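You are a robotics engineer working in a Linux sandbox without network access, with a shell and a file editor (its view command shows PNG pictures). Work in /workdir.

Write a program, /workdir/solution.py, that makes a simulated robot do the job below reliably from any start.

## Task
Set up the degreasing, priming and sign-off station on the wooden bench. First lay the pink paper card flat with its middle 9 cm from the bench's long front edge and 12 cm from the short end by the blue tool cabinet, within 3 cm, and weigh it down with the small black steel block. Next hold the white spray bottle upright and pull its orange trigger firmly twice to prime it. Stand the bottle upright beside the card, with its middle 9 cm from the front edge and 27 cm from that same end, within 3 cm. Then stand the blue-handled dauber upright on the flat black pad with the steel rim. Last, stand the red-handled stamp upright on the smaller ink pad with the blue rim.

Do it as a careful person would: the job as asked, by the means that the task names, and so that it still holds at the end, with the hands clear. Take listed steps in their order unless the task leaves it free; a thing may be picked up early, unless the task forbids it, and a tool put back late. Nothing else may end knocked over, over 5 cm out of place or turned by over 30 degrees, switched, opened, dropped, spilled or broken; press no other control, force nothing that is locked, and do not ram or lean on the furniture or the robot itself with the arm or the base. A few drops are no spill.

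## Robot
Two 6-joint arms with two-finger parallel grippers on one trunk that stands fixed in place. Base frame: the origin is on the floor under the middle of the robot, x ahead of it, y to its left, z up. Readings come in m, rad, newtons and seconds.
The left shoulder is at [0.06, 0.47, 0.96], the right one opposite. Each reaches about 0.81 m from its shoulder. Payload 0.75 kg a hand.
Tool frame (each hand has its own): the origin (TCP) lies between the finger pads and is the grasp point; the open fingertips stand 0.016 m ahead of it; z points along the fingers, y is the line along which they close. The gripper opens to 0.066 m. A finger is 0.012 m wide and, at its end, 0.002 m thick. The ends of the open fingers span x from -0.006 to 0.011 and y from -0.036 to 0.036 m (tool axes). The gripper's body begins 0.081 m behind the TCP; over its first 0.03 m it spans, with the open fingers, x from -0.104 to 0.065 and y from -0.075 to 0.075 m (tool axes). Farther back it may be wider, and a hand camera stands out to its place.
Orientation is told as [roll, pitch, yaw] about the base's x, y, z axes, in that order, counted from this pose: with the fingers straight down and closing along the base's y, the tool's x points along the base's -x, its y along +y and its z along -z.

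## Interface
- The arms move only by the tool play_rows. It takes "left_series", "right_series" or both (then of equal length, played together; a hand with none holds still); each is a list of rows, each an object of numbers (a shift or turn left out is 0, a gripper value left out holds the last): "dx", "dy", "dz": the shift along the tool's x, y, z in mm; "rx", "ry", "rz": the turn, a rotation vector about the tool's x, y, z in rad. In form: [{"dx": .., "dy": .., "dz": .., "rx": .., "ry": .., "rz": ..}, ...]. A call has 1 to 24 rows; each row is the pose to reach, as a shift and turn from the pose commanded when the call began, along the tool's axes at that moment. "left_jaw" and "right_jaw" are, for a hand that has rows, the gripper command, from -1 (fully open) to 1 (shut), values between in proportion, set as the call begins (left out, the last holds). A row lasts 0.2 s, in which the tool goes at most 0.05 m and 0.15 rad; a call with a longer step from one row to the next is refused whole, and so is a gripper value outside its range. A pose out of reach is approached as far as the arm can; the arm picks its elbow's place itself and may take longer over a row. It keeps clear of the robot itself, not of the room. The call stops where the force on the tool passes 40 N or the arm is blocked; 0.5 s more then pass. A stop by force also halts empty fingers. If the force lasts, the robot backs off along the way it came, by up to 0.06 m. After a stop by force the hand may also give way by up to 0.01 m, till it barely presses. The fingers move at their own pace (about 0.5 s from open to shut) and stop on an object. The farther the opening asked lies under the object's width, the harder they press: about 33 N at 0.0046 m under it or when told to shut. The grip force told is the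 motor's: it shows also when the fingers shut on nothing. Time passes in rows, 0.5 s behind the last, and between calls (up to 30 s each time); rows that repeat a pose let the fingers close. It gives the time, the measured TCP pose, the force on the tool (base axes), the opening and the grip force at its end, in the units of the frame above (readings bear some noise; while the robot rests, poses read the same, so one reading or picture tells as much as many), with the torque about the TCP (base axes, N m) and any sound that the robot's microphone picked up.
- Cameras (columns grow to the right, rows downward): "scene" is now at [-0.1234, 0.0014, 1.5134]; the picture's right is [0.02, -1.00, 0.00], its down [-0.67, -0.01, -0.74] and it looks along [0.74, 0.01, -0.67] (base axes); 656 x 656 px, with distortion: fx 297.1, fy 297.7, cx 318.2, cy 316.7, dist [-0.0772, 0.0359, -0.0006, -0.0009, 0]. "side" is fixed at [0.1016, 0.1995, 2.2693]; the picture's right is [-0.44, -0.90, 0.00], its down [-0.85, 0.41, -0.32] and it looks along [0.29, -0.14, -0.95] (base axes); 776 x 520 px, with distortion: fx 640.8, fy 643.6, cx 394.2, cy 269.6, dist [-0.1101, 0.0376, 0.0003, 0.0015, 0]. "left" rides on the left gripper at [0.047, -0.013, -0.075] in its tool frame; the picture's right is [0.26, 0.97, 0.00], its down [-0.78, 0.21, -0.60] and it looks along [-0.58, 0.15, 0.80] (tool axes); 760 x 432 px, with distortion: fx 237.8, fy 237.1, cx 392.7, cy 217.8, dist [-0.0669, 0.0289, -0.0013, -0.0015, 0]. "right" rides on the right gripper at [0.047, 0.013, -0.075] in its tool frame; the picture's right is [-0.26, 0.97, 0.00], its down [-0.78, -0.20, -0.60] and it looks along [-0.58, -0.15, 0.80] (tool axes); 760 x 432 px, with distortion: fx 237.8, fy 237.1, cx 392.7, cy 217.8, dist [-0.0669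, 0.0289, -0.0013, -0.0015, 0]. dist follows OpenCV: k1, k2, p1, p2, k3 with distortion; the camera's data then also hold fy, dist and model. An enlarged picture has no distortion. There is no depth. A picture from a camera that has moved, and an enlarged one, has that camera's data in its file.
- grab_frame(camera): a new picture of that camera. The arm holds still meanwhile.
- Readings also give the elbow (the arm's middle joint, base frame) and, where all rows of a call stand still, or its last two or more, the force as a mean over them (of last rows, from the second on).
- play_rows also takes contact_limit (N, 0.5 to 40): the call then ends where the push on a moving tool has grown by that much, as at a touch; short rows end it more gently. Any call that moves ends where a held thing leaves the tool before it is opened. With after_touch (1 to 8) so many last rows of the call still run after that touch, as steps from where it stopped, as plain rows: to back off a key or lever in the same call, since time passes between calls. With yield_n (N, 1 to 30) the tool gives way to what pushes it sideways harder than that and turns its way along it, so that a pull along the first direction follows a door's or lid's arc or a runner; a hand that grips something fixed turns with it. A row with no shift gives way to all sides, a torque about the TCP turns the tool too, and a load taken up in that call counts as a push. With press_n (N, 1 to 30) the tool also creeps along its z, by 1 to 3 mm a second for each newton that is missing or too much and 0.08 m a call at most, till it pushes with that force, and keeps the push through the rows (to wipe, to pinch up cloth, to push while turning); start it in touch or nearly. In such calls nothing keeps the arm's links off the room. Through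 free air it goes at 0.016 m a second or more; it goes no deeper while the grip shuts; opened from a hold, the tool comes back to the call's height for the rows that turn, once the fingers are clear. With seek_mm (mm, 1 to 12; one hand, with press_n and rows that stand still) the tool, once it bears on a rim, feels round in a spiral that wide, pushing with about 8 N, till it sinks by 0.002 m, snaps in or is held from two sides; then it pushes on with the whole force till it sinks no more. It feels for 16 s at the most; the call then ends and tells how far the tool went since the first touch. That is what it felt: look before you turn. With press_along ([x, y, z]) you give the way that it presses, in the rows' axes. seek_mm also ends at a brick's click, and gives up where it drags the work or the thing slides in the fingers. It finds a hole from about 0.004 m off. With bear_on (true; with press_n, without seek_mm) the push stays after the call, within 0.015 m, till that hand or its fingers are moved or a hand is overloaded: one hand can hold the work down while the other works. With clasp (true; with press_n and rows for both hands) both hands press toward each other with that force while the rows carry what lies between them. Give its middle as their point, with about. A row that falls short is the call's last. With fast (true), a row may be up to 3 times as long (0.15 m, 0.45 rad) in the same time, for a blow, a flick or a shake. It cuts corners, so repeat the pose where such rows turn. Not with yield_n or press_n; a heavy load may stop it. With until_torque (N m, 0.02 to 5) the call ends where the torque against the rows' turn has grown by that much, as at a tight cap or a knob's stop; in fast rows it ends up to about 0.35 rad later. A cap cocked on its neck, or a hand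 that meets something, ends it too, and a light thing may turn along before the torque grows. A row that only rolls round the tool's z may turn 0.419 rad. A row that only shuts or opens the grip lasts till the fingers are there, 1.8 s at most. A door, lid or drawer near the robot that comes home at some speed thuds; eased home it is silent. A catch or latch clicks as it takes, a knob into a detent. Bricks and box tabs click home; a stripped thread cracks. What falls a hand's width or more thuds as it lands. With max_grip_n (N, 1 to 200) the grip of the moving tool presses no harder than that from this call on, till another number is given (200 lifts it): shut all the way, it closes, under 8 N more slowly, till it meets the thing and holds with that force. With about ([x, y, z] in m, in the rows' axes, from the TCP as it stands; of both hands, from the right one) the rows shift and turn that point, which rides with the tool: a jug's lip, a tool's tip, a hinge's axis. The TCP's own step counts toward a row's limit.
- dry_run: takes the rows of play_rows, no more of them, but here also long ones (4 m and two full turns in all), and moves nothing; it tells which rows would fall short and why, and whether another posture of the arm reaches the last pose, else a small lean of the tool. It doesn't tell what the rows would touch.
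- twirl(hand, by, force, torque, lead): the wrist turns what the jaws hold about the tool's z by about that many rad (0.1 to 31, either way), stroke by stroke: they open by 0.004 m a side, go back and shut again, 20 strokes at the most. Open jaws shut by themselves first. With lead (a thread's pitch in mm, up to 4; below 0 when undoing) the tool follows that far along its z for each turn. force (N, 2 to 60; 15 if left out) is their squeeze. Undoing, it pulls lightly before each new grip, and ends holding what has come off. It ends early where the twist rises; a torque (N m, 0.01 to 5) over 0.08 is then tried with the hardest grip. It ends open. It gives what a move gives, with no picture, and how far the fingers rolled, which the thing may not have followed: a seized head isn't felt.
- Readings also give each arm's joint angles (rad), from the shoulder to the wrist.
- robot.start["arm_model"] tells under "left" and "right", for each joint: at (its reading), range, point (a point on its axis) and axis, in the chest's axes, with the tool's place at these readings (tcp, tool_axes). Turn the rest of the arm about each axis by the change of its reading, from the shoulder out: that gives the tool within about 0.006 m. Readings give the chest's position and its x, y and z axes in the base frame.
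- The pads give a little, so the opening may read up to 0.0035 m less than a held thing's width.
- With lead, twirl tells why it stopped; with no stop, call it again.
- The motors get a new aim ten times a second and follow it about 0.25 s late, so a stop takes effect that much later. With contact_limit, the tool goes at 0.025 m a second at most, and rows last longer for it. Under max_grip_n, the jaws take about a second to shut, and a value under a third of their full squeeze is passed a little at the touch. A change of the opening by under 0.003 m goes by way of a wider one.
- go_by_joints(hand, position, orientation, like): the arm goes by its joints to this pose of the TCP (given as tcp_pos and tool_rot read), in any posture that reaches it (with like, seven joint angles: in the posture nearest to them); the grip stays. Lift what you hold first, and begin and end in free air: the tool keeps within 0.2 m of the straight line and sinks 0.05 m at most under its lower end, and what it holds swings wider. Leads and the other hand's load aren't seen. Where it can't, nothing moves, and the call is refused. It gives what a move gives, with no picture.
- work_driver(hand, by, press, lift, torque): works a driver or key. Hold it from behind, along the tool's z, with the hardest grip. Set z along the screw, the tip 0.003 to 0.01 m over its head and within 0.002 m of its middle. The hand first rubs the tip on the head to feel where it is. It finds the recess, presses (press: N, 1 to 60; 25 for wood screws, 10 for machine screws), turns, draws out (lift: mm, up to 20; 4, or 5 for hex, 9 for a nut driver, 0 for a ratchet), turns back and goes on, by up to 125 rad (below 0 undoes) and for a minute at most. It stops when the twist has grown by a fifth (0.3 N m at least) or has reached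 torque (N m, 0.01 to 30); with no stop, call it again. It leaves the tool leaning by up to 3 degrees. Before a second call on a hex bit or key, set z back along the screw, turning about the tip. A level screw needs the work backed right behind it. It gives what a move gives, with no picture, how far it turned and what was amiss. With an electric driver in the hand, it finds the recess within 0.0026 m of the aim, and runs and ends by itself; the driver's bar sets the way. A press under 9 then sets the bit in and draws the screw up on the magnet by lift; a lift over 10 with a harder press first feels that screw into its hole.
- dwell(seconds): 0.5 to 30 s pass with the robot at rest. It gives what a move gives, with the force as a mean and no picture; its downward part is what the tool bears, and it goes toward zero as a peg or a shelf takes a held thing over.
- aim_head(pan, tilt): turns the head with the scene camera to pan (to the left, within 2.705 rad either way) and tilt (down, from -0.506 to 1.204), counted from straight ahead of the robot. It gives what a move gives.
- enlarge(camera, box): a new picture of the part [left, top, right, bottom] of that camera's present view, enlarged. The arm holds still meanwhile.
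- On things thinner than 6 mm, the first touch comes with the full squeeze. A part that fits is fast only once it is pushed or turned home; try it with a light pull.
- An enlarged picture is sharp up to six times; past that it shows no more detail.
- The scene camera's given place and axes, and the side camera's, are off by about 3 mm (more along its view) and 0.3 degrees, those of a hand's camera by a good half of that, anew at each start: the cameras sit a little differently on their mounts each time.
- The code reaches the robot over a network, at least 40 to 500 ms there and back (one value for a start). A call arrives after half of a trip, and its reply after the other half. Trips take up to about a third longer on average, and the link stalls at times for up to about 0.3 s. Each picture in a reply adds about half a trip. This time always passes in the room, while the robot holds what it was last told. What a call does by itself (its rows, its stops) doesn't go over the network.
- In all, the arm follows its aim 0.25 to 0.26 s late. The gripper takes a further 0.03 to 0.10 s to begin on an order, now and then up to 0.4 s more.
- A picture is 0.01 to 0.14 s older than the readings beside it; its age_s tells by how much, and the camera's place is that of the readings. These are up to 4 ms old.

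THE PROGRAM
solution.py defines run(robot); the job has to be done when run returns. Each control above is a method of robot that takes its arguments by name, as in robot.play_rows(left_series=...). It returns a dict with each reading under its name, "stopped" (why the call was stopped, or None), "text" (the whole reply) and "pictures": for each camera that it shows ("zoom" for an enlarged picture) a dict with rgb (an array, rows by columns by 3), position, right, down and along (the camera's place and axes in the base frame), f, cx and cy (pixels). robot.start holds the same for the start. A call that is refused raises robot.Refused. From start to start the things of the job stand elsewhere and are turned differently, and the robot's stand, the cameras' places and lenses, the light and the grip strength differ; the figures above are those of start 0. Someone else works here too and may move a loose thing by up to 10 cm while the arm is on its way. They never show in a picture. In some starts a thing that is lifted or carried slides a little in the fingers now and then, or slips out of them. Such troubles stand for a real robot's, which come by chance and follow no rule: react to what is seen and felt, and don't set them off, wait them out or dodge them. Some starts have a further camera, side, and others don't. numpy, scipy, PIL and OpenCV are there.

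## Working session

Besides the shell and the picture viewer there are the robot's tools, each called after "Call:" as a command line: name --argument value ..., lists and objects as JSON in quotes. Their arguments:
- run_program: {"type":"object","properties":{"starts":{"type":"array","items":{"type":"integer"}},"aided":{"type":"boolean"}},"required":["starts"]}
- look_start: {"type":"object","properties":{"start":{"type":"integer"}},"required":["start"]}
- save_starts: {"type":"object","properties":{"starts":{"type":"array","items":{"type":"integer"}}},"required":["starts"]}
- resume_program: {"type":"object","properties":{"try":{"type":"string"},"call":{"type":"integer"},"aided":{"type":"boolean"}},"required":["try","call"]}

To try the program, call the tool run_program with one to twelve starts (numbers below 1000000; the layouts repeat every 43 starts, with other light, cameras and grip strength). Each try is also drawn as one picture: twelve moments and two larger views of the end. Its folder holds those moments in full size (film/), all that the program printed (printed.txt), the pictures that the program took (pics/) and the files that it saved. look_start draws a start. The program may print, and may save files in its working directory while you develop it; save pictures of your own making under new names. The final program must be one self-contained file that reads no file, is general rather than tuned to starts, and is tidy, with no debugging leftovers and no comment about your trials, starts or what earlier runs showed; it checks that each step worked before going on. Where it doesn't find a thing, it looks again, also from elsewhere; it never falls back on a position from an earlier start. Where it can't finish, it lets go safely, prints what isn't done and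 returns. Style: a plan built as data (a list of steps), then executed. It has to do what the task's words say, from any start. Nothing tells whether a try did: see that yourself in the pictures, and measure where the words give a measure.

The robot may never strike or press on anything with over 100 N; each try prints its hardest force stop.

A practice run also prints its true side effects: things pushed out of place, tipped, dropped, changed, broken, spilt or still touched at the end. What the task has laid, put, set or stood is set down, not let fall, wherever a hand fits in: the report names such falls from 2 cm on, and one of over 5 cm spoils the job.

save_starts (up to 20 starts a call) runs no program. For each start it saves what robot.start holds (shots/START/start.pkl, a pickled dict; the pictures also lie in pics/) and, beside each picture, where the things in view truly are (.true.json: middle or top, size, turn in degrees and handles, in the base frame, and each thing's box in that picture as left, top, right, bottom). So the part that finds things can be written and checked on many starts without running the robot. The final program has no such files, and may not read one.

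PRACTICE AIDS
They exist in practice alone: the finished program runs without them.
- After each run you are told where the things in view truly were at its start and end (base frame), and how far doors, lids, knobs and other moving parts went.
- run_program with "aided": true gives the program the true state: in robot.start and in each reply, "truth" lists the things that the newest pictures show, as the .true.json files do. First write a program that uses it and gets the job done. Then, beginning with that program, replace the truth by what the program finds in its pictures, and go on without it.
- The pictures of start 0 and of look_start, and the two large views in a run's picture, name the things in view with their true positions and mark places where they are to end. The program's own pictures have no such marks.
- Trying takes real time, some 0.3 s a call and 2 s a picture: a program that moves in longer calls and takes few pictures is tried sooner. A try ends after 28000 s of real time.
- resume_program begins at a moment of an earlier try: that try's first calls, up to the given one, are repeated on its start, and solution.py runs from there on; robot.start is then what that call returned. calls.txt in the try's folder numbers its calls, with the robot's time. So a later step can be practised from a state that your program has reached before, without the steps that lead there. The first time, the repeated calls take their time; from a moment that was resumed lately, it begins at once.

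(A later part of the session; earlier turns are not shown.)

Call:
run_program --starts '[78,79,80,81,83,84,85,86,87,88,89,90]' --aided true

```text
start 78: the program ran to its end; ended at 254 s after 165 calls; force stops 0; side effects: none; picture: runs/024_start78/film.png
truly, at the start (base frame, m): index card middle [0.448, -0.117, 0.901], turned -180.0 degrees; fitting bench top top [0.73, 0.85, 0.9], turned -90.0 degrees; setting block middle [0.43, -0.32, 0.912], turned -180.0 degrees; spray bottle middle [0.467, -0.01, 1.035], turned 90.0 degrees; spray bottle trigger middle [0.467, -0.046, 1.125], turned to -0.0 degrees (shut 0.0, open 20.0); primer dauber middle [0.44, 0.46, 0.942], turned -46.0 degrees; primer pad middle [0.495, 0.146, 0.909], turned 32.0 degrees; rubber stamp middle [0.496, -0.237, 0.939], turned 29.0 degrees; ink pad middle [0.594, -0.182, 0.907], turned 111.0 degrees; warming oven door middle [0.711, -0.134, 1.215], turned to 0.0 degrees (shut 0.0, open 110.0); warming oven heat dial middle [0.694, -0.24, 0.972], turned to -0.0 degrees (shut 0.0, open 270.0)
truly, at the end (base frame, m): index card middle [0.471, -0.23, 0.901], turned -180.0 degrees; fitting bench top top [0.73, 0.85, 0.9], turned -90.0 degrees; setting block middle [0.474, -0.227, 0.915], turned -178.0 degrees; spray bottle middle [0.474, -0.076, 1.035], turned 94.0 degrees; spray bottle trigger middle [0.476, -0.113, 1.125], turned to -0.0 degrees (shut 0.0, open 20.0); primer dauber middle [0.494, 0.144, 0.961], turned -137.0 degrees; primer pad middle [0.495, 0.146, 0.909], turned 33.0 degrees; rubber stamp middle [0.595, -0.181, 0.953], turned 26.0 degrees; ink pad middle [0.594, -0.182, 0.907], turned 111.0 degrees; plastic cup middle [0.5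, 0.56, 0.95], turned -180.0 degrees; kitchen scale tare button middle [0.464, 0.725, 0.919], slid to -0.0 (shut 0.0, open 0.002); adhesive nozzle middle [0.64, 0.505, 0.93], turned -180.0 degrees; kitchen scale middle [0.55, 0.78, 0.909], turned -90.0 degrees
truly, parts that move: spray bottle trigger turns from 0 (shut) to 20 (open) degrees: -0 at the start, -0 to 20 on the way, -0 at the end; warming oven door turns from 0 (shut) to 110 (open) degrees: 0 at the start, 0 to 0 on the way, 0 at the end; warming oven heat dial turns from 0 (shut) to 270 (open) degrees: -0 at the start, -0 to -0 on the way, -0 at the end; kitchen scale tare button slides from 0 (shut) to 2 (open) mm: -0 at the start, -0 to -0 on the way, -0 at the end; right fitting bench drawer slides from 0 (shut) to 465 (open) mm: 0 at the start, 0 to 0 on the way, 0 at the end
All steps are done.

start 79: the program ran to its end; ended at 290 s after 146 calls; force stops 0; side effects: none; picture: runs/024_start79/film.png
truly, at the start (base frame, m): index card middle [0.393, -0.171, 0.901], turned 180.0 degrees; fitting bench top top [0.68, 0.85, 0.9], turned -90.0 degrees; setting block middle [0.431, -0.331, 0.912], turned -75.0 degrees; spray bottle middle [0.389, 0.088, 1.035], turned 90.0 degrees; spray bottle trigger middle [0.389, 0.052, 1.125], turned to -0.0 degrees (shut 0.0, open 20.0); primer dauber middle [0.519, 0.36, 0.942], turned 88.0 degrees; primer pad middle [0.389, 0.287, 0.909], turned -18.0 degrees; rubber stamp middle [0.496, -0.196, 0.939], turned -82.0 degrees; ink pad middle [0.596, -0.228, 0.907], turned -62.0 degrees; warming oven door middle [0.661, -0.134, 1.215], turned to 0.0 degrees (shut 0.0, open 110.0); warming oven heat dial middle [0.644, -0.24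, 0.972], turned to -0.0 degrees (shut 0.0, open 270.0); measuring jug middle [0.63, 0.24, 0.972], turned 20.0 degrees
truly, at the end (base frame, m): index card middle [0.406, -0.228, 0.901], turned -180.0 degrees; fitting bench top top [0.68, 0.85, 0.9], turned -90.0 degrees; setting block middle [0.409, -0.227, 0.915], turned -29.0 degrees; spray bottle middle [0.418, -0.082, 1.035], turned 93.0 degrees; spray bottle trigger middle [0.42, -0.119, 1.125], turned to -0.0 degrees (shut 0.0, open 20.0); primer dauber middle [0.387, 0.283, 0.961], turned -7.0 degrees; primer pad middle [0.389, 0.287, 0.909], turned -18.0 degrees; rubber stamp middle [0.603, -0.228, 0.953], turned -89.0 degrees; ink pad middle [0.598, -0.227, 0.907], turned -62.0 degrees; plastic cup middle [0.45, 0.56, 0.95], turned 180.0 degrees; kitchen scale tare button middle [0.414, 0.725, 0.919], slid to -0.0 (shut 0.0, open 0.002); adhesive nozzle middle [0.59, 0.505, 0.93], turned 180.0 degrees; kitchen scale middle [0.5, 0.78, 0.909], turned -90.0 degrees; adhesive nozzle middle [0.62, 0.585, 0.93], turned 180.0 degrees
truly, parts that move: spray bottle trigger turns from 0 (shut) to 20 (open) degrees: -0 at the start, -0 to 20 on the way, -0 at the end; warming oven door turns from 0 (shut) to 110 (open) degrees: 0 at the start, 0 to 0 on the way, 0 at the end; warming oven heat dial turns from 0 (shut) to 270 (open) degrees: -0 at the start, -0 to -0 on the way, -0 at the end; kitchen scale tare button slides from 0 (shut) to 2 (open) mm: -0 at the start, -0 to -0 on the way, -0 at the end; right fitting bench drawer slides from 0 (shut) to 465 (open) mm: 0 at the start, 0 to 0 on the way, 0 at the end
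Planning anew: the block is not where it was.
All steps are done.

start 80: the program ran to its end; ended at 280 s after 148 calls; force stops 0; side effects: none; picture: runs/024_start80/film.png
truly, at the start (base frame, m): index card middle [0.481, -0.26, 0.901], turned -180.0 degrees; fitting bench top top [0.78, 0.8, 0.9], turned -90.0 degrees; setting block middle [0.503, -0.382, 0.912], turned -6.0 degrees; spray bottle middle [0.517, -0.016, 1.035], turned 90.0 degrees; spray bottle trigger middle [0.517, -0.052, 1.125], turned to -0.0 degrees (shut 0.0, open 20.0); primer dauber middle [0.458, 0.294, 0.942], turned 67.0 degrees; primer pad middle [0.551, 0.132, 0.909], turned 144.0 degrees; rubber stamp middle [0.627, -0.352, 0.939], turned 163.0 degrees; ink pad middle [0.712, -0.195, 0.907], turned 56.0 degrees
truly, at the end (base frame, m): index card middle [0.526, -0.28, 0.901], turned -180.0 degrees; fitting bench top top [0.78, 0.8, 0.9], turned -90.0 degrees; setting block middle [0.527, -0.282, 0.915], turned 1.0 degrees; spray bottle middle [0.515, -0.114, 1.035], turned 82.0 degrees; spray bottle trigger middle [0.51, -0.15, 1.125], turned to -0.0 degrees (shut 0.0, open 20.0); primer dauber middle [0.55, 0.131, 0.961], turned -19.0 degrees; primer pad middle [0.551, 0.132, 0.909], turned 144.0 degrees; rubber stamp middle [0.718, -0.194, 0.953], turned 162.0 degrees; ink pad middle [0.713, -0.195, 0.907], turned 56.0 degrees; plastic cup middle [0.55, 0.51, 0.95], turned -180.0 degrees; kitchen scale tare button middle [0.514, 0.675, 0.919], slid to -0.0 (shut 0.0, open 0.002); kitchen scale middle [0.6, 0.73, 0.909], turned -90.0 degrees
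truly, parts that move: spray bottle trigger turns from 0 (shut) to 20 (open) degrees: -0 at the start, -0 to 20 on the way, -0 at the end; kitchen scale tare button slides from 0 (shut) to 2 (open) mm: -0 at the start, -0 to -0 on the way, -0 at the end; right fitting bench drawer slides from 0 (shut) to 465 (open) mm: 0 at the start, 0 to 0 on the way, 0 at the end; warming oven heat dial turns from 0 (shut) to 270 (open) degrees: -0 at the start, -0 to -0 on the way, -0 at the end; warming oven door turns from 0 (shut) to 110 (open) degrees: 0 at the start, 0 to 0 on the way, 0 at the end
All steps are done.

start 81: the program ran to its end; ended at 16 s after 12 calls; force stops 0; side effects: none; picture: runs/024_start81/film.png
truly, at the start (base frame, m): index card middle [0.509, -0.088, 0.901], turned 180.0 degrees; fitting bench top top [0.78, 0.85, 0.9], turned -90.0 degrees; setting block middle [0.48, -0.32, 0.912], turned 180.0 degrees; spray bottle middle [0.505, 0.026, 1.035], turned 90.0 degrees; spray bottle trigger middle [0.505, -0.01, 1.125], turned to -0.0 degrees (shut 0.0, open 20.0); primer dauber middle [0.487, 0.31, 0.942], turned -64.0 degrees; primer pad middle [0.513, 0.168, 0.909], turned 114.0 degrees; rubber stamp middle [0.566, -0.299, 0.939], turned -94.0 degrees; ink pad middle [0.542, -0.2, 0.907], turned 17.0 degrees
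truly, at the end (base frame, m): index card middle [0.509, -0.088, 0.901], turned 180.0 degrees; fitting bench top top [0.78, 0.85, 0.9], turned -90.0 degrees; setting block middle [0.48, -0.32, 0.912], turned 180.0 degrees; spray bottle middle [0.505, 0.026, 1.035], turned 90.0 degrees; spray bottle trigger middle [0.505, -0.01, 1.125], turned to -0.0 degrees (shut 0.0, open 20.0); primer dauber middle [0.487, 0.31, 0.942], turned -64.0 degrees; primer pad middle [0.513, 0.168, 0.909], turned 114.0 degrees; rubber stamp middle [0.566, -0.299, 0.939], turned -94.0 degrees; ink pad middle [0.542, -0.2, 0.907], turned 17.0 degrees; plastic cup middle [0.55, 0.56, 0.95], turned 180.0 degrees; kitchen scale tare button middle [0.514, 0.725, 0.919], slid to -0.0 (shut 0.0, open 0.002)
truly, parts that move: spray bottle trigger turns from 0 (shut) to 20 (open) degrees: -0 at the start, -0 to -0 on the way, -0 at the end; kitchen scale tare button slides from 0 (shut) to 2 (open) mm: -0 at the start, -0 to -0 on the way, -0 at the end
Stopping: the bench was not found.
Not done: lay the card at its place; weigh the card down with the block; put the ink pad back, if it was in the way; hold the bottle upright and pull its trigger twice; stand the bottle beside the card; stand the dauber on the primer pad; stand the stamp on the ink pad.

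start 83: the program ran to its end; ended at 270 s after 162 calls; force stops 0; side effects: none; picture: runs/024_start83/film.png
truly, at the start (base frame, m): index card middle [0.385, -0.12, 0.901], turned 180.0 degrees; fitting bench top top [0.68, 0.9, 0.9], turned -90.0 degrees; setting block middle [0.406, -0.287, 0.912], turned -175.0 degrees; spray bottle middle [0.377, 0.051, 1.035], turned 90.0 degrees; spray bottle trigger middle [0.377, 0.015, 1.125], turned to -0.0 degrees (shut 0.0, open 20.0); primer dauber middle [0.441, 0.424, 0.942], turned 50.0 degrees; primer pad middle [0.43, 0.232, 0.909], turned 178.0 degrees; rubber stamp middle [0.457, -0.225, 0.939], turned 171.0 degrees; ink pad middle [0.607, -0.096, 0.907], turned -161.0 degrees; warming oven door middle [0.661, -0.084, 1.215], turned to 0.0 degrees (shut 0.0, open 110.0); warming oven heat dial middle [0.644, -0.19, 0.972], turned to -0.0 degrees (shut 0.0, open 270.0); measuring jug middle [0.63, 0.29, 0.972], turned 20.0 degrees
truly, at the end (base frame, m): index card middle [0.424, -0.162, 0.901], turned 179.0 degrees; fitting bench top top [0.68, 0.9, 0.9], turned -90.0 degrees; setting block middle [0.411, -0.161, 0.915], turned 149.0 degrees; spray bottle middle [0.425, -0.031, 1.035], turned 101.0 degrees; spray bottle trigger middle [0.432, -0.067, 1.125], turned to -0.0 degrees (shut 0.0, open 20.0); primer dauber middle [0.429, 0.232, 0.961], turned -3.0 degrees; primer pad middle [0.43, 0.232, 0.909], turned 178.0 degrees; rubber stamp middle [0.61, -0.092, 0.953], turned -162.0 degrees; ink pad middle [0.607, -0.096, 0.907], turned -161.0 degrees; plastic cup middle [0.45, 0.61, 0.95], turned 180.0 degrees; kitchen scale tare button middle [0.414, 0.775, 0.919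], slid to -0.0 (shut 0.0, open 0.002); adhesive nozzle middle [0.59, 0.555, 0.93], turned 180.0 degrees; adhesive nozzle middle [0.62, 0.635, 0.93], turned 180.0 degrees; kitchen scale middle [0.5, 0.83, 0.909], turned -90.0 degrees
truly, parts that move: spray bottle trigger turns from 0 (shut) to 20 (open) degrees: -0 at the start, -0 to 20 on the way, -0 at the end; warming oven door turns from 0 (shut) to 110 (open) degrees: 0 at the start, 0 to 0 on the way, 0 at the end; warming oven heat dial turns from 0 (shut) to 270 (open) degrees: -0 at the start, -0 to -0 on the way, -0 at the end; kitchen scale tare button slides from 0 (shut) to 2 (open) mm: -0 at the start, -0 to -0 on the way, -0 at the end; right fitting bench drawer slides from 0 (shut) to 465 (open) mm: 0 at the start, 0 to 0 on the way, 0 at the end
All steps are done.

start 84: the program ran to its end; ended at 287 s after 201 calls; force stops 0; side effects: none; picture: runs/024_start84/film.png
truly, at the start (base frame, m): index card middle [0.4, -0.13, 0.901], turned 180.0 degrees; fitting bench top top [0.68, 0.85, 0.9], turned -90.0 degrees; setting block middle [0.38, -0.32, 0.912], turned 180.0 degrees; spray bottle middle [0.431, -0.031, 1.035], turned 90.0 degrees; spray bottle trigger middle [0.431, -0.067, 1.125], turned to -0.0 degrees (shut 0.0, open 20.0); primer dauber middle [0.386, 0.412, 0.942], turned -12.0 degrees; primer pad middle [0.423, 0.217, 0.909], turned 17.0 degrees; rubber stamp middle [0.518, -0.256, 0.939], turned 114.0 degrees; ink pad middle [0.421, -0.221, 0.907], turned -168.0 degrees; warming oven door middle [0.661, -0.134, 1.215], turned to 0.0 degrees (shut 0.0, open 110.0); warming oven heat dial middle [0.644, -0.24, 0.972], turned to -0.0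 degrees (shut 0.0, open 270.0); measuring jug middle [0.63, 0.24, 0.972], turned 20.0 degrees
truly, at the end (base frame, m): index card middle [0.425, -0.243, 0.901], turned -180.0 degrees; fitting bench top top [0.68, 0.85, 0.9], turned -90.0 degrees; setting block middle [0.424, -0.258, 0.915], turned -180.0 degrees; spray bottle middle [0.426, -0.077, 1.035], turned 89.0 degrees; spray bottle trigger middle [0.426, -0.113, 1.125], turned to -0.0 degrees (shut 0.0, open 20.0); primer dauber middle [0.42, 0.217, 0.961], turned 7.0 degrees; primer pad middle [0.423, 0.217, 0.909], turned 17.0 degrees; rubber stamp middle [0.424, -0.18, 0.954], turned 171.0 degrees; ink pad middle [0.423, -0.182, 0.908], turned -179.0 degrees; plastic cup middle [0.45, 0.56, 0.95], turned 180.0 degrees; kitchen scale tare button middle [0.414, 0.725, 0.919], slid to -0.0 (shut 0.0, open 0.002); adhesive nozzle middle [0.59, 0.505, 0.93], turned 180.0 degrees; kitchen scale middle [0.5, 0.78, 0.909], turned -90.0 degrees; adhesive nozzle middle [0.62, 0.585, 0.93], turned 180.0 degrees
truly, parts that move: spray bottle trigger turns from 0 (shut) to 20 (open) degrees: -0 at the start, -0 to 20 on the way, -0 at the end; warming oven door turns from 0 (shut) to 110 (open) degrees: 0 at the start, 0 to 0 on the way, 0 at the end; warming oven heat dial turns from 0 (shut) to 270 (open) degrees: -0 at the start, -0 to -0 on the way, -0 at the end; kitchen scale tare button slides from 0 (shut) to 2 (open) mm: -0 at the start, -0 to -0 on the way, -0 at the end; right fitting bench drawer slides from 0 (shut) to 465 (open) mm: 0 at the start, 0 to 0 on the way, 0 at the end
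Setback: the stamp slipped out of the hand.
All steps are done.

start 85: the program ran to its end; ended at 229 s after 141 calls; force stops 0; side effects: none; picture: runs/024_start85/film.png
truly, at the start (base frame, m): index card middle [0.388, -0.112, 0.901], turned 180.0 degrees; fitting bench top top [0.68, 0.85, 0.9], turned -90.0 degrees; setting block middle [0.38, -0.32, 0.912], turned 180.0 degrees; spray bottle middle [0.414, 0.069, 1.035], turned 90.0 degrees; spray bottle trigger middle [0.414, 0.033, 1.125], turned to -0.0 degrees (shut 0.0, open 20.0); primer dauber middle [0.382, 0.401, 0.942], turned 59.0 degrees; primer pad middle [0.457, 0.262, 0.909], turned -81.0 degrees; rubber stamp middle [0.586, -0.322, 0.939], turned -33.0 degrees; ink pad middle [0.565, -0.194, 0.907], turned 88.0 degrees; warming oven door middle [0.661, -0.134, 1.215], turned to 0.0 degrees (shut 0.0, open 110.0); measuring jug middle [0.63, 0.24, 0.972], turned 20.0 degrees; warming oven heat dial middle [0.644, -0.24, 0.972], turned to -0.0 degrees (shut 0.0, open 270.0)
truly, at the end (base frame, m): index card middle [0.427, -0.23, 0.901], turned 180.0 degrees; fitting bench top top [0.68, 0.85, 0.9], turned -90.0 degrees; setting block middle [0.424, -0.227, 0.915], turned -178.0 degrees; spray bottle middle [0.426, -0.069, 1.035], turned 93.0 degrees; spray bottle trigger middle [0.429, -0.106, 1.125], turned to -0.0 degrees (shut 0.0, open 20.0); primer dauber middle [0.455, 0.26, 0.961], turned 89.0 degrees; primer pad middle [0.457, 0.262, 0.909], turned -81.0 degrees; rubber stamp middle [0.566, -0.193, 0.953], turned -39.0 degrees; ink pad middle [0.566, -0.193, 0.907], turned 88.0 degrees; plastic cup middle [0.45, 0.56, 0.95], turned 180.0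 degrees; kitchen scale tare button middle [0.414, 0.725, 0.919], slid to -0.0 (shut 0.0, open 0.002); adhesive nozzle middle [0.59, 0.505, 0.93], turned 180.0 degrees; kitchen scale middle [0.5, 0.78, 0.909], turned -90.0 degrees; adhesive nozzle middle [0.62, 0.585, 0.93], turned 180.0 degrees
truly, parts that move: spray bottle trigger turns from 0 (shut) to 20 (open) degrees: -0 at the start, -0 to 20 on the way, -0 at the end; warming oven door turns from 0 (shut) to 110 (open) degrees: 0 at the start, 0 to 0 on the way, 0 at the end; warming oven heat dial turns from 0 (shut) to 270 (open) degrees: -0 at the start, -0 to -0 on the way, -0 at the end; kitchen scale tare button slides from 0 (shut) to 2 (open) mm: -0 at the start, -0 to -0 on the way, -0 at the end; right fitting bench drawer slides from 0 (shut) to 465 (open) mm: 0 at the start, 0 to 0 on the way, 0 at the end
All steps are done.

start 86: the program ran to its end; ended at 213 s after 142 calls; force stops 0; side effects: none; picture: runs/024_start86/film.png
truly, at the start (base frame, m): index card middle [0.465, -0.085, 0.901], turned 180.0 degrees; fitting bench top top [0.73, 0.85, 0.9], turned -90.0 degrees; setting block middle [0.451, -0.327, 0.912], turned 18.0 degrees; spray bottle middle [0.418, 0.055, 1.035], turned 90.0 degrees; spray bottle trigger middle [0.418, 0.019, 1.125], turned to -0.0 degrees (shut 0.0, open 20.0); primer dauber middle [0.421, 0.372, 0.942], turned 98.0 degrees; primer pad middle [0.513, 0.131, 0.909], turned -98.0 degrees; rubber stamp middle [0.581, -0.167, 0.939], turned 151.0 degrees; ink pad middle [0.597, -0.247, 0.907], turned 176.0 degrees
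truly, at the end (base frame, m): index card middle [0.472, -0.231, 0.901], turned 179.0 degrees; fitting bench top top [0.73, 0.85, 0.9], turned -90.0 degrees; setting block middle [0.473, -0.232, 0.915], turned 29.0 degrees; spray bottle middle [0.479, -0.08, 1.035], turned 101.0 degrees; spray bottle trigger middle [0.486, -0.116, 1.125], turned to -0.0 degrees (shut 0.0, open 20.0); primer dauber middle [0.512, 0.13, 0.961], turned 84.0 degrees; primer pad middle [0.513, 0.131, 0.909], turned -98.0 degrees; rubber stamp middle [0.597, -0.243, 0.953], turned 159.0 degrees; ink pad middle [0.597, -0.247, 0.907], turned 176.0 degrees; plastic cup middle [0.5, 0.56, 0.95], turned 180.0 degrees; kitchen scale tare button middle [0.464, 0.725, 0.919], slid to -0.0 (shut 0.0, open 0.002); kitchen scale middle [0.55, 0.78, 0.909], turned -90.0 degrees; adhesive nozzle middle [0.64, 0.505, 0.93], turned 180.0 degrees
truly, parts that move: spray bottle trigger turns from 0 (shut) to 20 (open) degrees: -0 at the start, -0 to 20 on the way, -0 at the end; kitchen scale tare button slides from 0 (shut) to 2 (open) mm: -0 at the start, -0 to -0 on the way, -0 at the end; warming oven heat dial turns from 0 (shut) to 270 (open) degrees: -0 at the start, -0 to -0 on the way, -0 at the end; warming oven door turns from 0 (shut) to 110 (open) degrees: 0 at the start, 0 to 0 on the way, 0 at the end; right fitting bench drawer slides from 0 (shut) to 465 (open) mm: 0 at the start, 0 to 0 on the way, 0 at the end
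All steps are done.

start 87: the program ran to its end; ended at 240 s after 173 calls; force stops 0; side effects: none; picture: runs/024_start87/film.png
truly, at the start (base frame, m): index card middle [0.453, -0.12, 0.901], turned -180.0 degrees; fitting bench top top [0.73, 0.8, 0.9], turned -90.0 degrees; setting block middle [0.468, -0.384, 0.912], turned 99.0 degrees; spray bottle middle [0.42, 0.026, 1.035], turned 90.0 degrees; spray bottle trigger middle [0.42, -0.01, 1.125], turned to -0.0 degrees (shut 0.0, open 20.0); primer dauber middle [0.415, 0.284, 0.942], turned -39.0 degrees; primer pad middle [0.425, 0.164, 0.909], turned 166.0 degrees; rubber stamp middle [0.541, -0.332, 0.939], turned -132.0 degrees; ink pad middle [0.641, -0.298, 0.907], turned 49.0 degrees; plastic cup middle [0.5, 0.51, 0.95], turned -180.0 degrees; kitchen scale tare button middle [0.464, 0.675, 0.919], slid to -0.0 (shut 0.0, open 0.002); adhesive nozzle middle [0.64, 0.455, 0.93], turned -180.0 degrees; adhesive nozzle middle [0.67, 0.535, 0.93], turned -180.0 degrees; kitchen scale middle [0.55, 0.73, 0.909], turned -90.0 degrees; sponge middle [0.7, 0.35, 0.916]; adhesive nozzle middle [0.745, 0.48, 0.93], turned -180.0 degrees
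truly, at the end (base frame, m): index card middle [0.466, -0.274, 0.901], turned 178.0 degrees; fitting bench top top [0.73, 0.8, 0.9], turned -90.0 degrees; setting block middle [0.466, -0.273, 0.915], turned -92.0 degrees; spray bottle middle [0.468, -0.121, 1.035], turned 103.0 degrees; spray bottle trigger middle [0.476, -0.156, 1.125], turned to -0.0 degrees (shut 0.0, open 20.0); primer dauber middle [0.425, 0.166, 0.961], turned -17.0 degrees; primer pad middle [0.425, 0.164, 0.909], turned 166.0 degrees; rubber stamp middle [0.652, -0.3, 0.953], turned -109.0 degrees; ink pad middle [0.642, -0.298, 0.907], turned 49.0 degrees; plastic cup middle [0.5, 0.51, 0.95], turned -180.0 degrees; kitchen scale tare button middle [0.464, 0.675, 0.919], slid to -0.0 (shut 0.0, open 0.002); kitchen scale middle [0.55, 0.73, 0.909], turned -90.0 degrees; adhesive nozzle middle [0.64, 0.455, 0.93], turned -180.0 degrees
truly, parts that move: spray bottle trigger turns from 0 (shut) to 20 (open) degrees: -0 at the start, -0 to 20 on the way, -0 at the end; kitchen scale tare button slides from 0 (shut) to 2 (open) mm: -0 at the start, -0 to -0 on the way, -0 at the end; warming oven door turns from 0 (shut) to 110 (open) degrees: 0 at the start, 0 to 0 on the way, 0 at the end; warming oven heat dial turns from 0 (shut) to 270 (open) degrees: -0 at the start, -0 to -0 on the way, -0 at the end; right fitting bench drawer slides from 0 (shut) to 465 (open) mm: 0 at the start, 0 to 0 on the way, 0 at the end
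All steps are done.

start 88: the program ran to its end; ended at 267 s after 180 calls; force stops 0; side effects: none; picture: runs/024_start88/film.png
truly, at the start (base frame, m): index card middle [0.427, -0.094, 0.901], turned -180.0 degrees; fitting bench top top [0.73, 0.95, 0.9], turned -90.0 degrees; setting block middle [0.43, -0.22, 0.912], turned -180.0 degrees; spray bottle middle [0.446, 0.175, 1.035], turned 90.0 degrees; spray bottle trigger middle [0.446, 0.139, 1.125], turned to -0.0 degrees (shut 0.0, open 20.0); primer dauber middle [0.42, 0.398, 0.942], turned 171.0 degrees; primer pad middle [0.478, 0.306, 0.909], turned 89.0 degrees; rubber stamp middle [0.666, -0.221, 0.939], turned 128.0 degrees; ink pad middle [0.63, 0.02, 0.907], turned -25.0 degrees; measuring jug middle [0.68, 0.34, 0.972], turned 20.0 degrees; warming oven door middle [0.711, -0.034, 1.215], turned to 0.0 degrees (shut 0.0, open 110.0)
truly, at the end (base frame, m): index card middle [0.474, -0.13, 0.901], turned 180.0 degrees; fitting bench top top [0.73, 0.95, 0.9], turned -90.0 degrees; setting block middle [0.477, -0.132, 0.915], turned -179.0 degrees; spray bottle middle [0.477, 0.021, 1.035], turned 84.0 degrees; spray bottle trigger middle [0.473, -0.016, 1.125], turned to -0.0 degrees (shut 0.0, open 20.0); primer dauber middle [0.481, 0.304, 0.961], turned 105.0 degrees; primer pad middle [0.478, 0.306, 0.909], turned 89.0 degrees; rubber stamp middle [0.634, 0.013, 0.953], turned 148.0 degrees; ink pad middle [0.631, 0.02, 0.907], turned -24.0 degrees; plastic cup middle [0.5, 0.66, 0.95], turned -180.0 degrees; kitchen scale tare button middle [0.464, 0.825, 0.919], slid to -0.0 (shut 0.0, open 0.002); adhesive nozzle middle [0.64, 0.605, 0.93],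 turned -180.0 degrees
truly, parts that move: spray bottle trigger turns from 0 (shut) to 20 (open) degrees: -0 at the start, -0 to 20 on the way, -0 at the end; warming oven door turns from 0 (shut) to 110 (open) degrees: 0 at the start, 0 to 0 on the way, 0 at the end; kitchen scale tare button slides from 0 (shut) to 2 (open) mm: -0 at the start, -0 to -0 on the way, -0 at the end; warming oven heat dial turns from 0 (shut) to 270 (open) degrees: -0 at the start, -0 to -0 on the way, -0 at the end; right fitting bench drawer slides from 0 (shut) to 465 (open) mm: 0 at the start, 0 to 0 on the way, 0 at the end
All steps are done.

start 89: the program ran to its end; ended at 263 s after 163 calls; force stops 0; side effects: none; picture: runs/024_start89/film.png
truly, at the start (base frame, m): index card middle [0.433, -0.183, 0.901], turned 180.0 degrees; fitting bench top top [0.73, 0.85, 0.9], turned -90.0 degrees; setting block middle [0.434, -0.329, 0.912], turned 13.0 degrees; spray bottle middle [0.415, -0.012, 1.035], turned 90.0 degrees; spray bottle trigger middle [0.415, -0.048, 1.125], turned to -0.0 degrees (shut 0.0, open 20.0); primer dauber middle [0.428, 0.43, 0.942], turned -35.0 degrees; primer pad middle [0.413, 0.222, 0.909], turned -87.0 degrees; rubber stamp middle [0.428, -0.265, 0.939], turned -10.0 degrees; ink pad middle [0.64, -0.232, 0.907], turned 170.0 degrees; warming oven door middle [0.711, -0.134, 1.215], turned to 0.0 degrees (shut 0.0, open 110.0); warming oven heat dial middle [0.694, -0.24, 0.972], turned to -0.0 degrees (shut 0.0, open 270.0)
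truly, at the end (base frame, m): index card middle [0.473, -0.227, 0.901], turned 179.0 degrees; fitting bench top top [0.73, 0.85, 0.9], turned -90.0 degrees; setting block middle [0.473, -0.224, 0.915], turned -31.0 degrees; spray bottle middle [0.479, -0.07, 1.035], turned 101.0 degrees; spray bottle trigger middle [0.486, -0.106, 1.125], turned to -0.0 degrees (shut 0.0, open 20.0); primer dauber middle [0.411, 0.219, 0.961], turned -92.0 degrees; primer pad middle [0.413, 0.222, 0.909], turned -87.0 degrees; rubber stamp middle [0.643, -0.233, 0.953], turned -3.0 degrees; ink pad middle [0.641, -0.232, 0.907], turned 170.0 degrees; plastic cup middle [0.5, 0.56, 0.95], turned 180.0 degrees; kitchen scale tare button middle [0.464, 0.725, 0.919], slid to -0.0 (shut 0.0, open 0.002); kitchen scale middle [0.55, 0.78, 0.909], turned -90.0 degrees; adhesive nozzle middle [0.64, 0.505, 0.93], turned 180.0 degrees
truly, parts that move: spray bottle trigger turns from 0 (shut) to 20 (open) degrees: -0 at the start, -0 to 20 on the way, -0 at the end; warming oven door turns from 0 (shut) to 110 (open) degrees: 0 at the start, 0 to 0 on the way, 0 at the end; warming oven heat dial turns from 0 (shut) to 270 (open) degrees: -0 at the start, -0 to -0 on the way, -0 at the end; kitchen scale tare button slides from 0 (shut) to 2 (open) mm: -0 at the start, -0 to -0 on the way, -0 at the end; right fitting bench drawer slides from 0 (shut) to 465 (open) mm: 0 at the start, 0 to 0 on the way, 0 at the end
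All steps are done.

start 90: the program ran to its end; ended at 285 s after 191 calls; force stops 0; side effects: none; picture: runs/024_start90/film.png
truly, at the start (base frame, m): index card middle [0.498, -0.083, 0.901], turned -180.0 degrees; fitting bench top top [0.78, 0.85, 0.9], turned -90.0 degrees; setting block middle [0.48, -0.32, 0.912], turned -180.0 degrees; spray bottle middle [0.549, 0.03, 1.035], turned 90.0 degrees; spray bottle trigger middle [0.549, -0.006, 1.125], turned to -0.0 degrees (shut 0.0, open 20.0); primer dauber middle [0.477, 0.299, 0.942], turned -64.0 degrees; primer pad middle [0.56, 0.226, 0.909], turned -93.0 degrees; rubber stamp middle [0.721, -0.313, 0.939], turned -128.0 degrees; ink pad middle [0.548, -0.237, 0.907], turned -78.0 degrees
truly, at the end (base frame, m): index card middle [0.506, -0.228, 0.901], turned 179.0 degrees; fitting bench top top [0.78, 0.85, 0.9], turned -90.0 degrees; setting block middle [0.489, -0.231, 0.915], turned -90.0 degrees; spray bottle middle [0.527, -0.073, 1.035], turned 87.0 degrees; spray bottle trigger middle [0.525, -0.109, 1.125], turned to -0.0 degrees (shut 0.0, open 20.0); primer dauber middle [0.556, 0.222, 0.961], turned -97.0 degrees; primer pad middle [0.56, 0.226, 0.909], turned -93.0 degrees; rubber stamp middle [0.594, -0.235, 0.954], turned -96.0 degrees; ink pad middle [0.592, -0.237, 0.908], turned -90.0 degrees; plastic cup middle [0.55, 0.56, 0.95], turned -180.0 degrees; kitchen scale tare button middle [0.514, 0.725, 0.919], slid to -0.0 (shut 0.0, open 0.002)
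truly, parts that move: spray bottle trigger turns from 0 (shut) to 20 (open) degrees: -0 at the start, -0 to 20 on the way, -0 at the end; kitchen scale tare button slides from 0 (shut) to 2 (open) mm: -0 at the start, -0 to -0 on the way, -0 at the end; warming oven door turns from 0 (shut) to 110 (open) degrees: 0 at the start, 0 to 0 on the way, 0 at the end; warming oven heat dial turns from 0 (shut) to 270 (open) degrees: -0 at the start, -0 to -0 on the way, -0 at the end; right fitting bench drawer slides from 0 (shut) to 465 (open) mm: 0 at the start, 0 to 0 on the way, 0 at the end
All steps are done.
```

```bash
cd /workdir; ls; ls dev; wc -l dev/p[0-9]_*.py; ls runs | tail -15; ls runs/024_start81 runs/024_start81/pics; cat runs/024_start81/printed.txt
```

```text
dev
dev_bak1
dev_bak2
dev_bak3
dev_bak4
m.png
m_scene.png
m_side.png
pics
runs
shots
solution.py
start0
tab.py
tab2.py
base0.py
build.sh
dbg.py
ed.py
err1.py
kin0.py
lag.py
lag2.py
lib.py
looks.py
m1.py
mf.py
mont.py
ov1.py
ov2.py
ov3.py
p0_head.py
p1_geom.py
p2_view.py
p3_things.py
p4_arm.py
p5_room.py
p6_handle.py
p7_steps.py
reg1.py
reg2.py
regs.pkl
t1.py
t10.py
t11.py
t12.py
t13.py
t14.py
t15.py
t16.py
t17.py
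t18.py
t19.py
t2.py
t20.py
t3.py
t4.py
t5.py
t6.py
t7.py
t8.py
t9.py
tr.sh
tr2.sh
x1.py
x2.py
x3.py
x4.py
x5.py
x6.py
   38 dev/p0_head.py
   93 dev/p1_geom.py
  226 dev/p2_view.py
  246 dev/p3_things.py
  307 dev/p4_arm.py
  302 dev/p5_room.py
  363 dev/p6_handle.py
  275 dev/p7_steps.py
 1850 total
023_start32
023_start33
023_start6
024_start78
024_start79
024_start80
024_start81
024_start83
024_start84
024_start85
024_start86
024_start87
024_start88
024_start89
024_start90
runs/024_start81:
calls.txt
film
film.png
pics
printed.txt
solution.py
trace.txt

runs/024_start81/pics:
000_left.json
000_left.png
000_right.json
000_right.png
000_scene.json
000_scene.png
000_side.json
000_side.png
004_zoom.json
004_zoom.png
006_scene.json
006_scene.png
007_zoom.json
007_zoom.png
009_scene.json
009_scene.png
010_zoom.json
010_zoom.png
012_scene.json
012_scene.png
013_zoom.json
013_zoom.png
Stopping: the bench was not found.
Not done: lay the card at its place; weigh the card down with the block; put the ink pad back, if it was in the way; hold the bottle upright and pull its trigger twice; stand the bottle beside the card; stand the dauber on the primer pad; stand the stamp on the ink pad.
```

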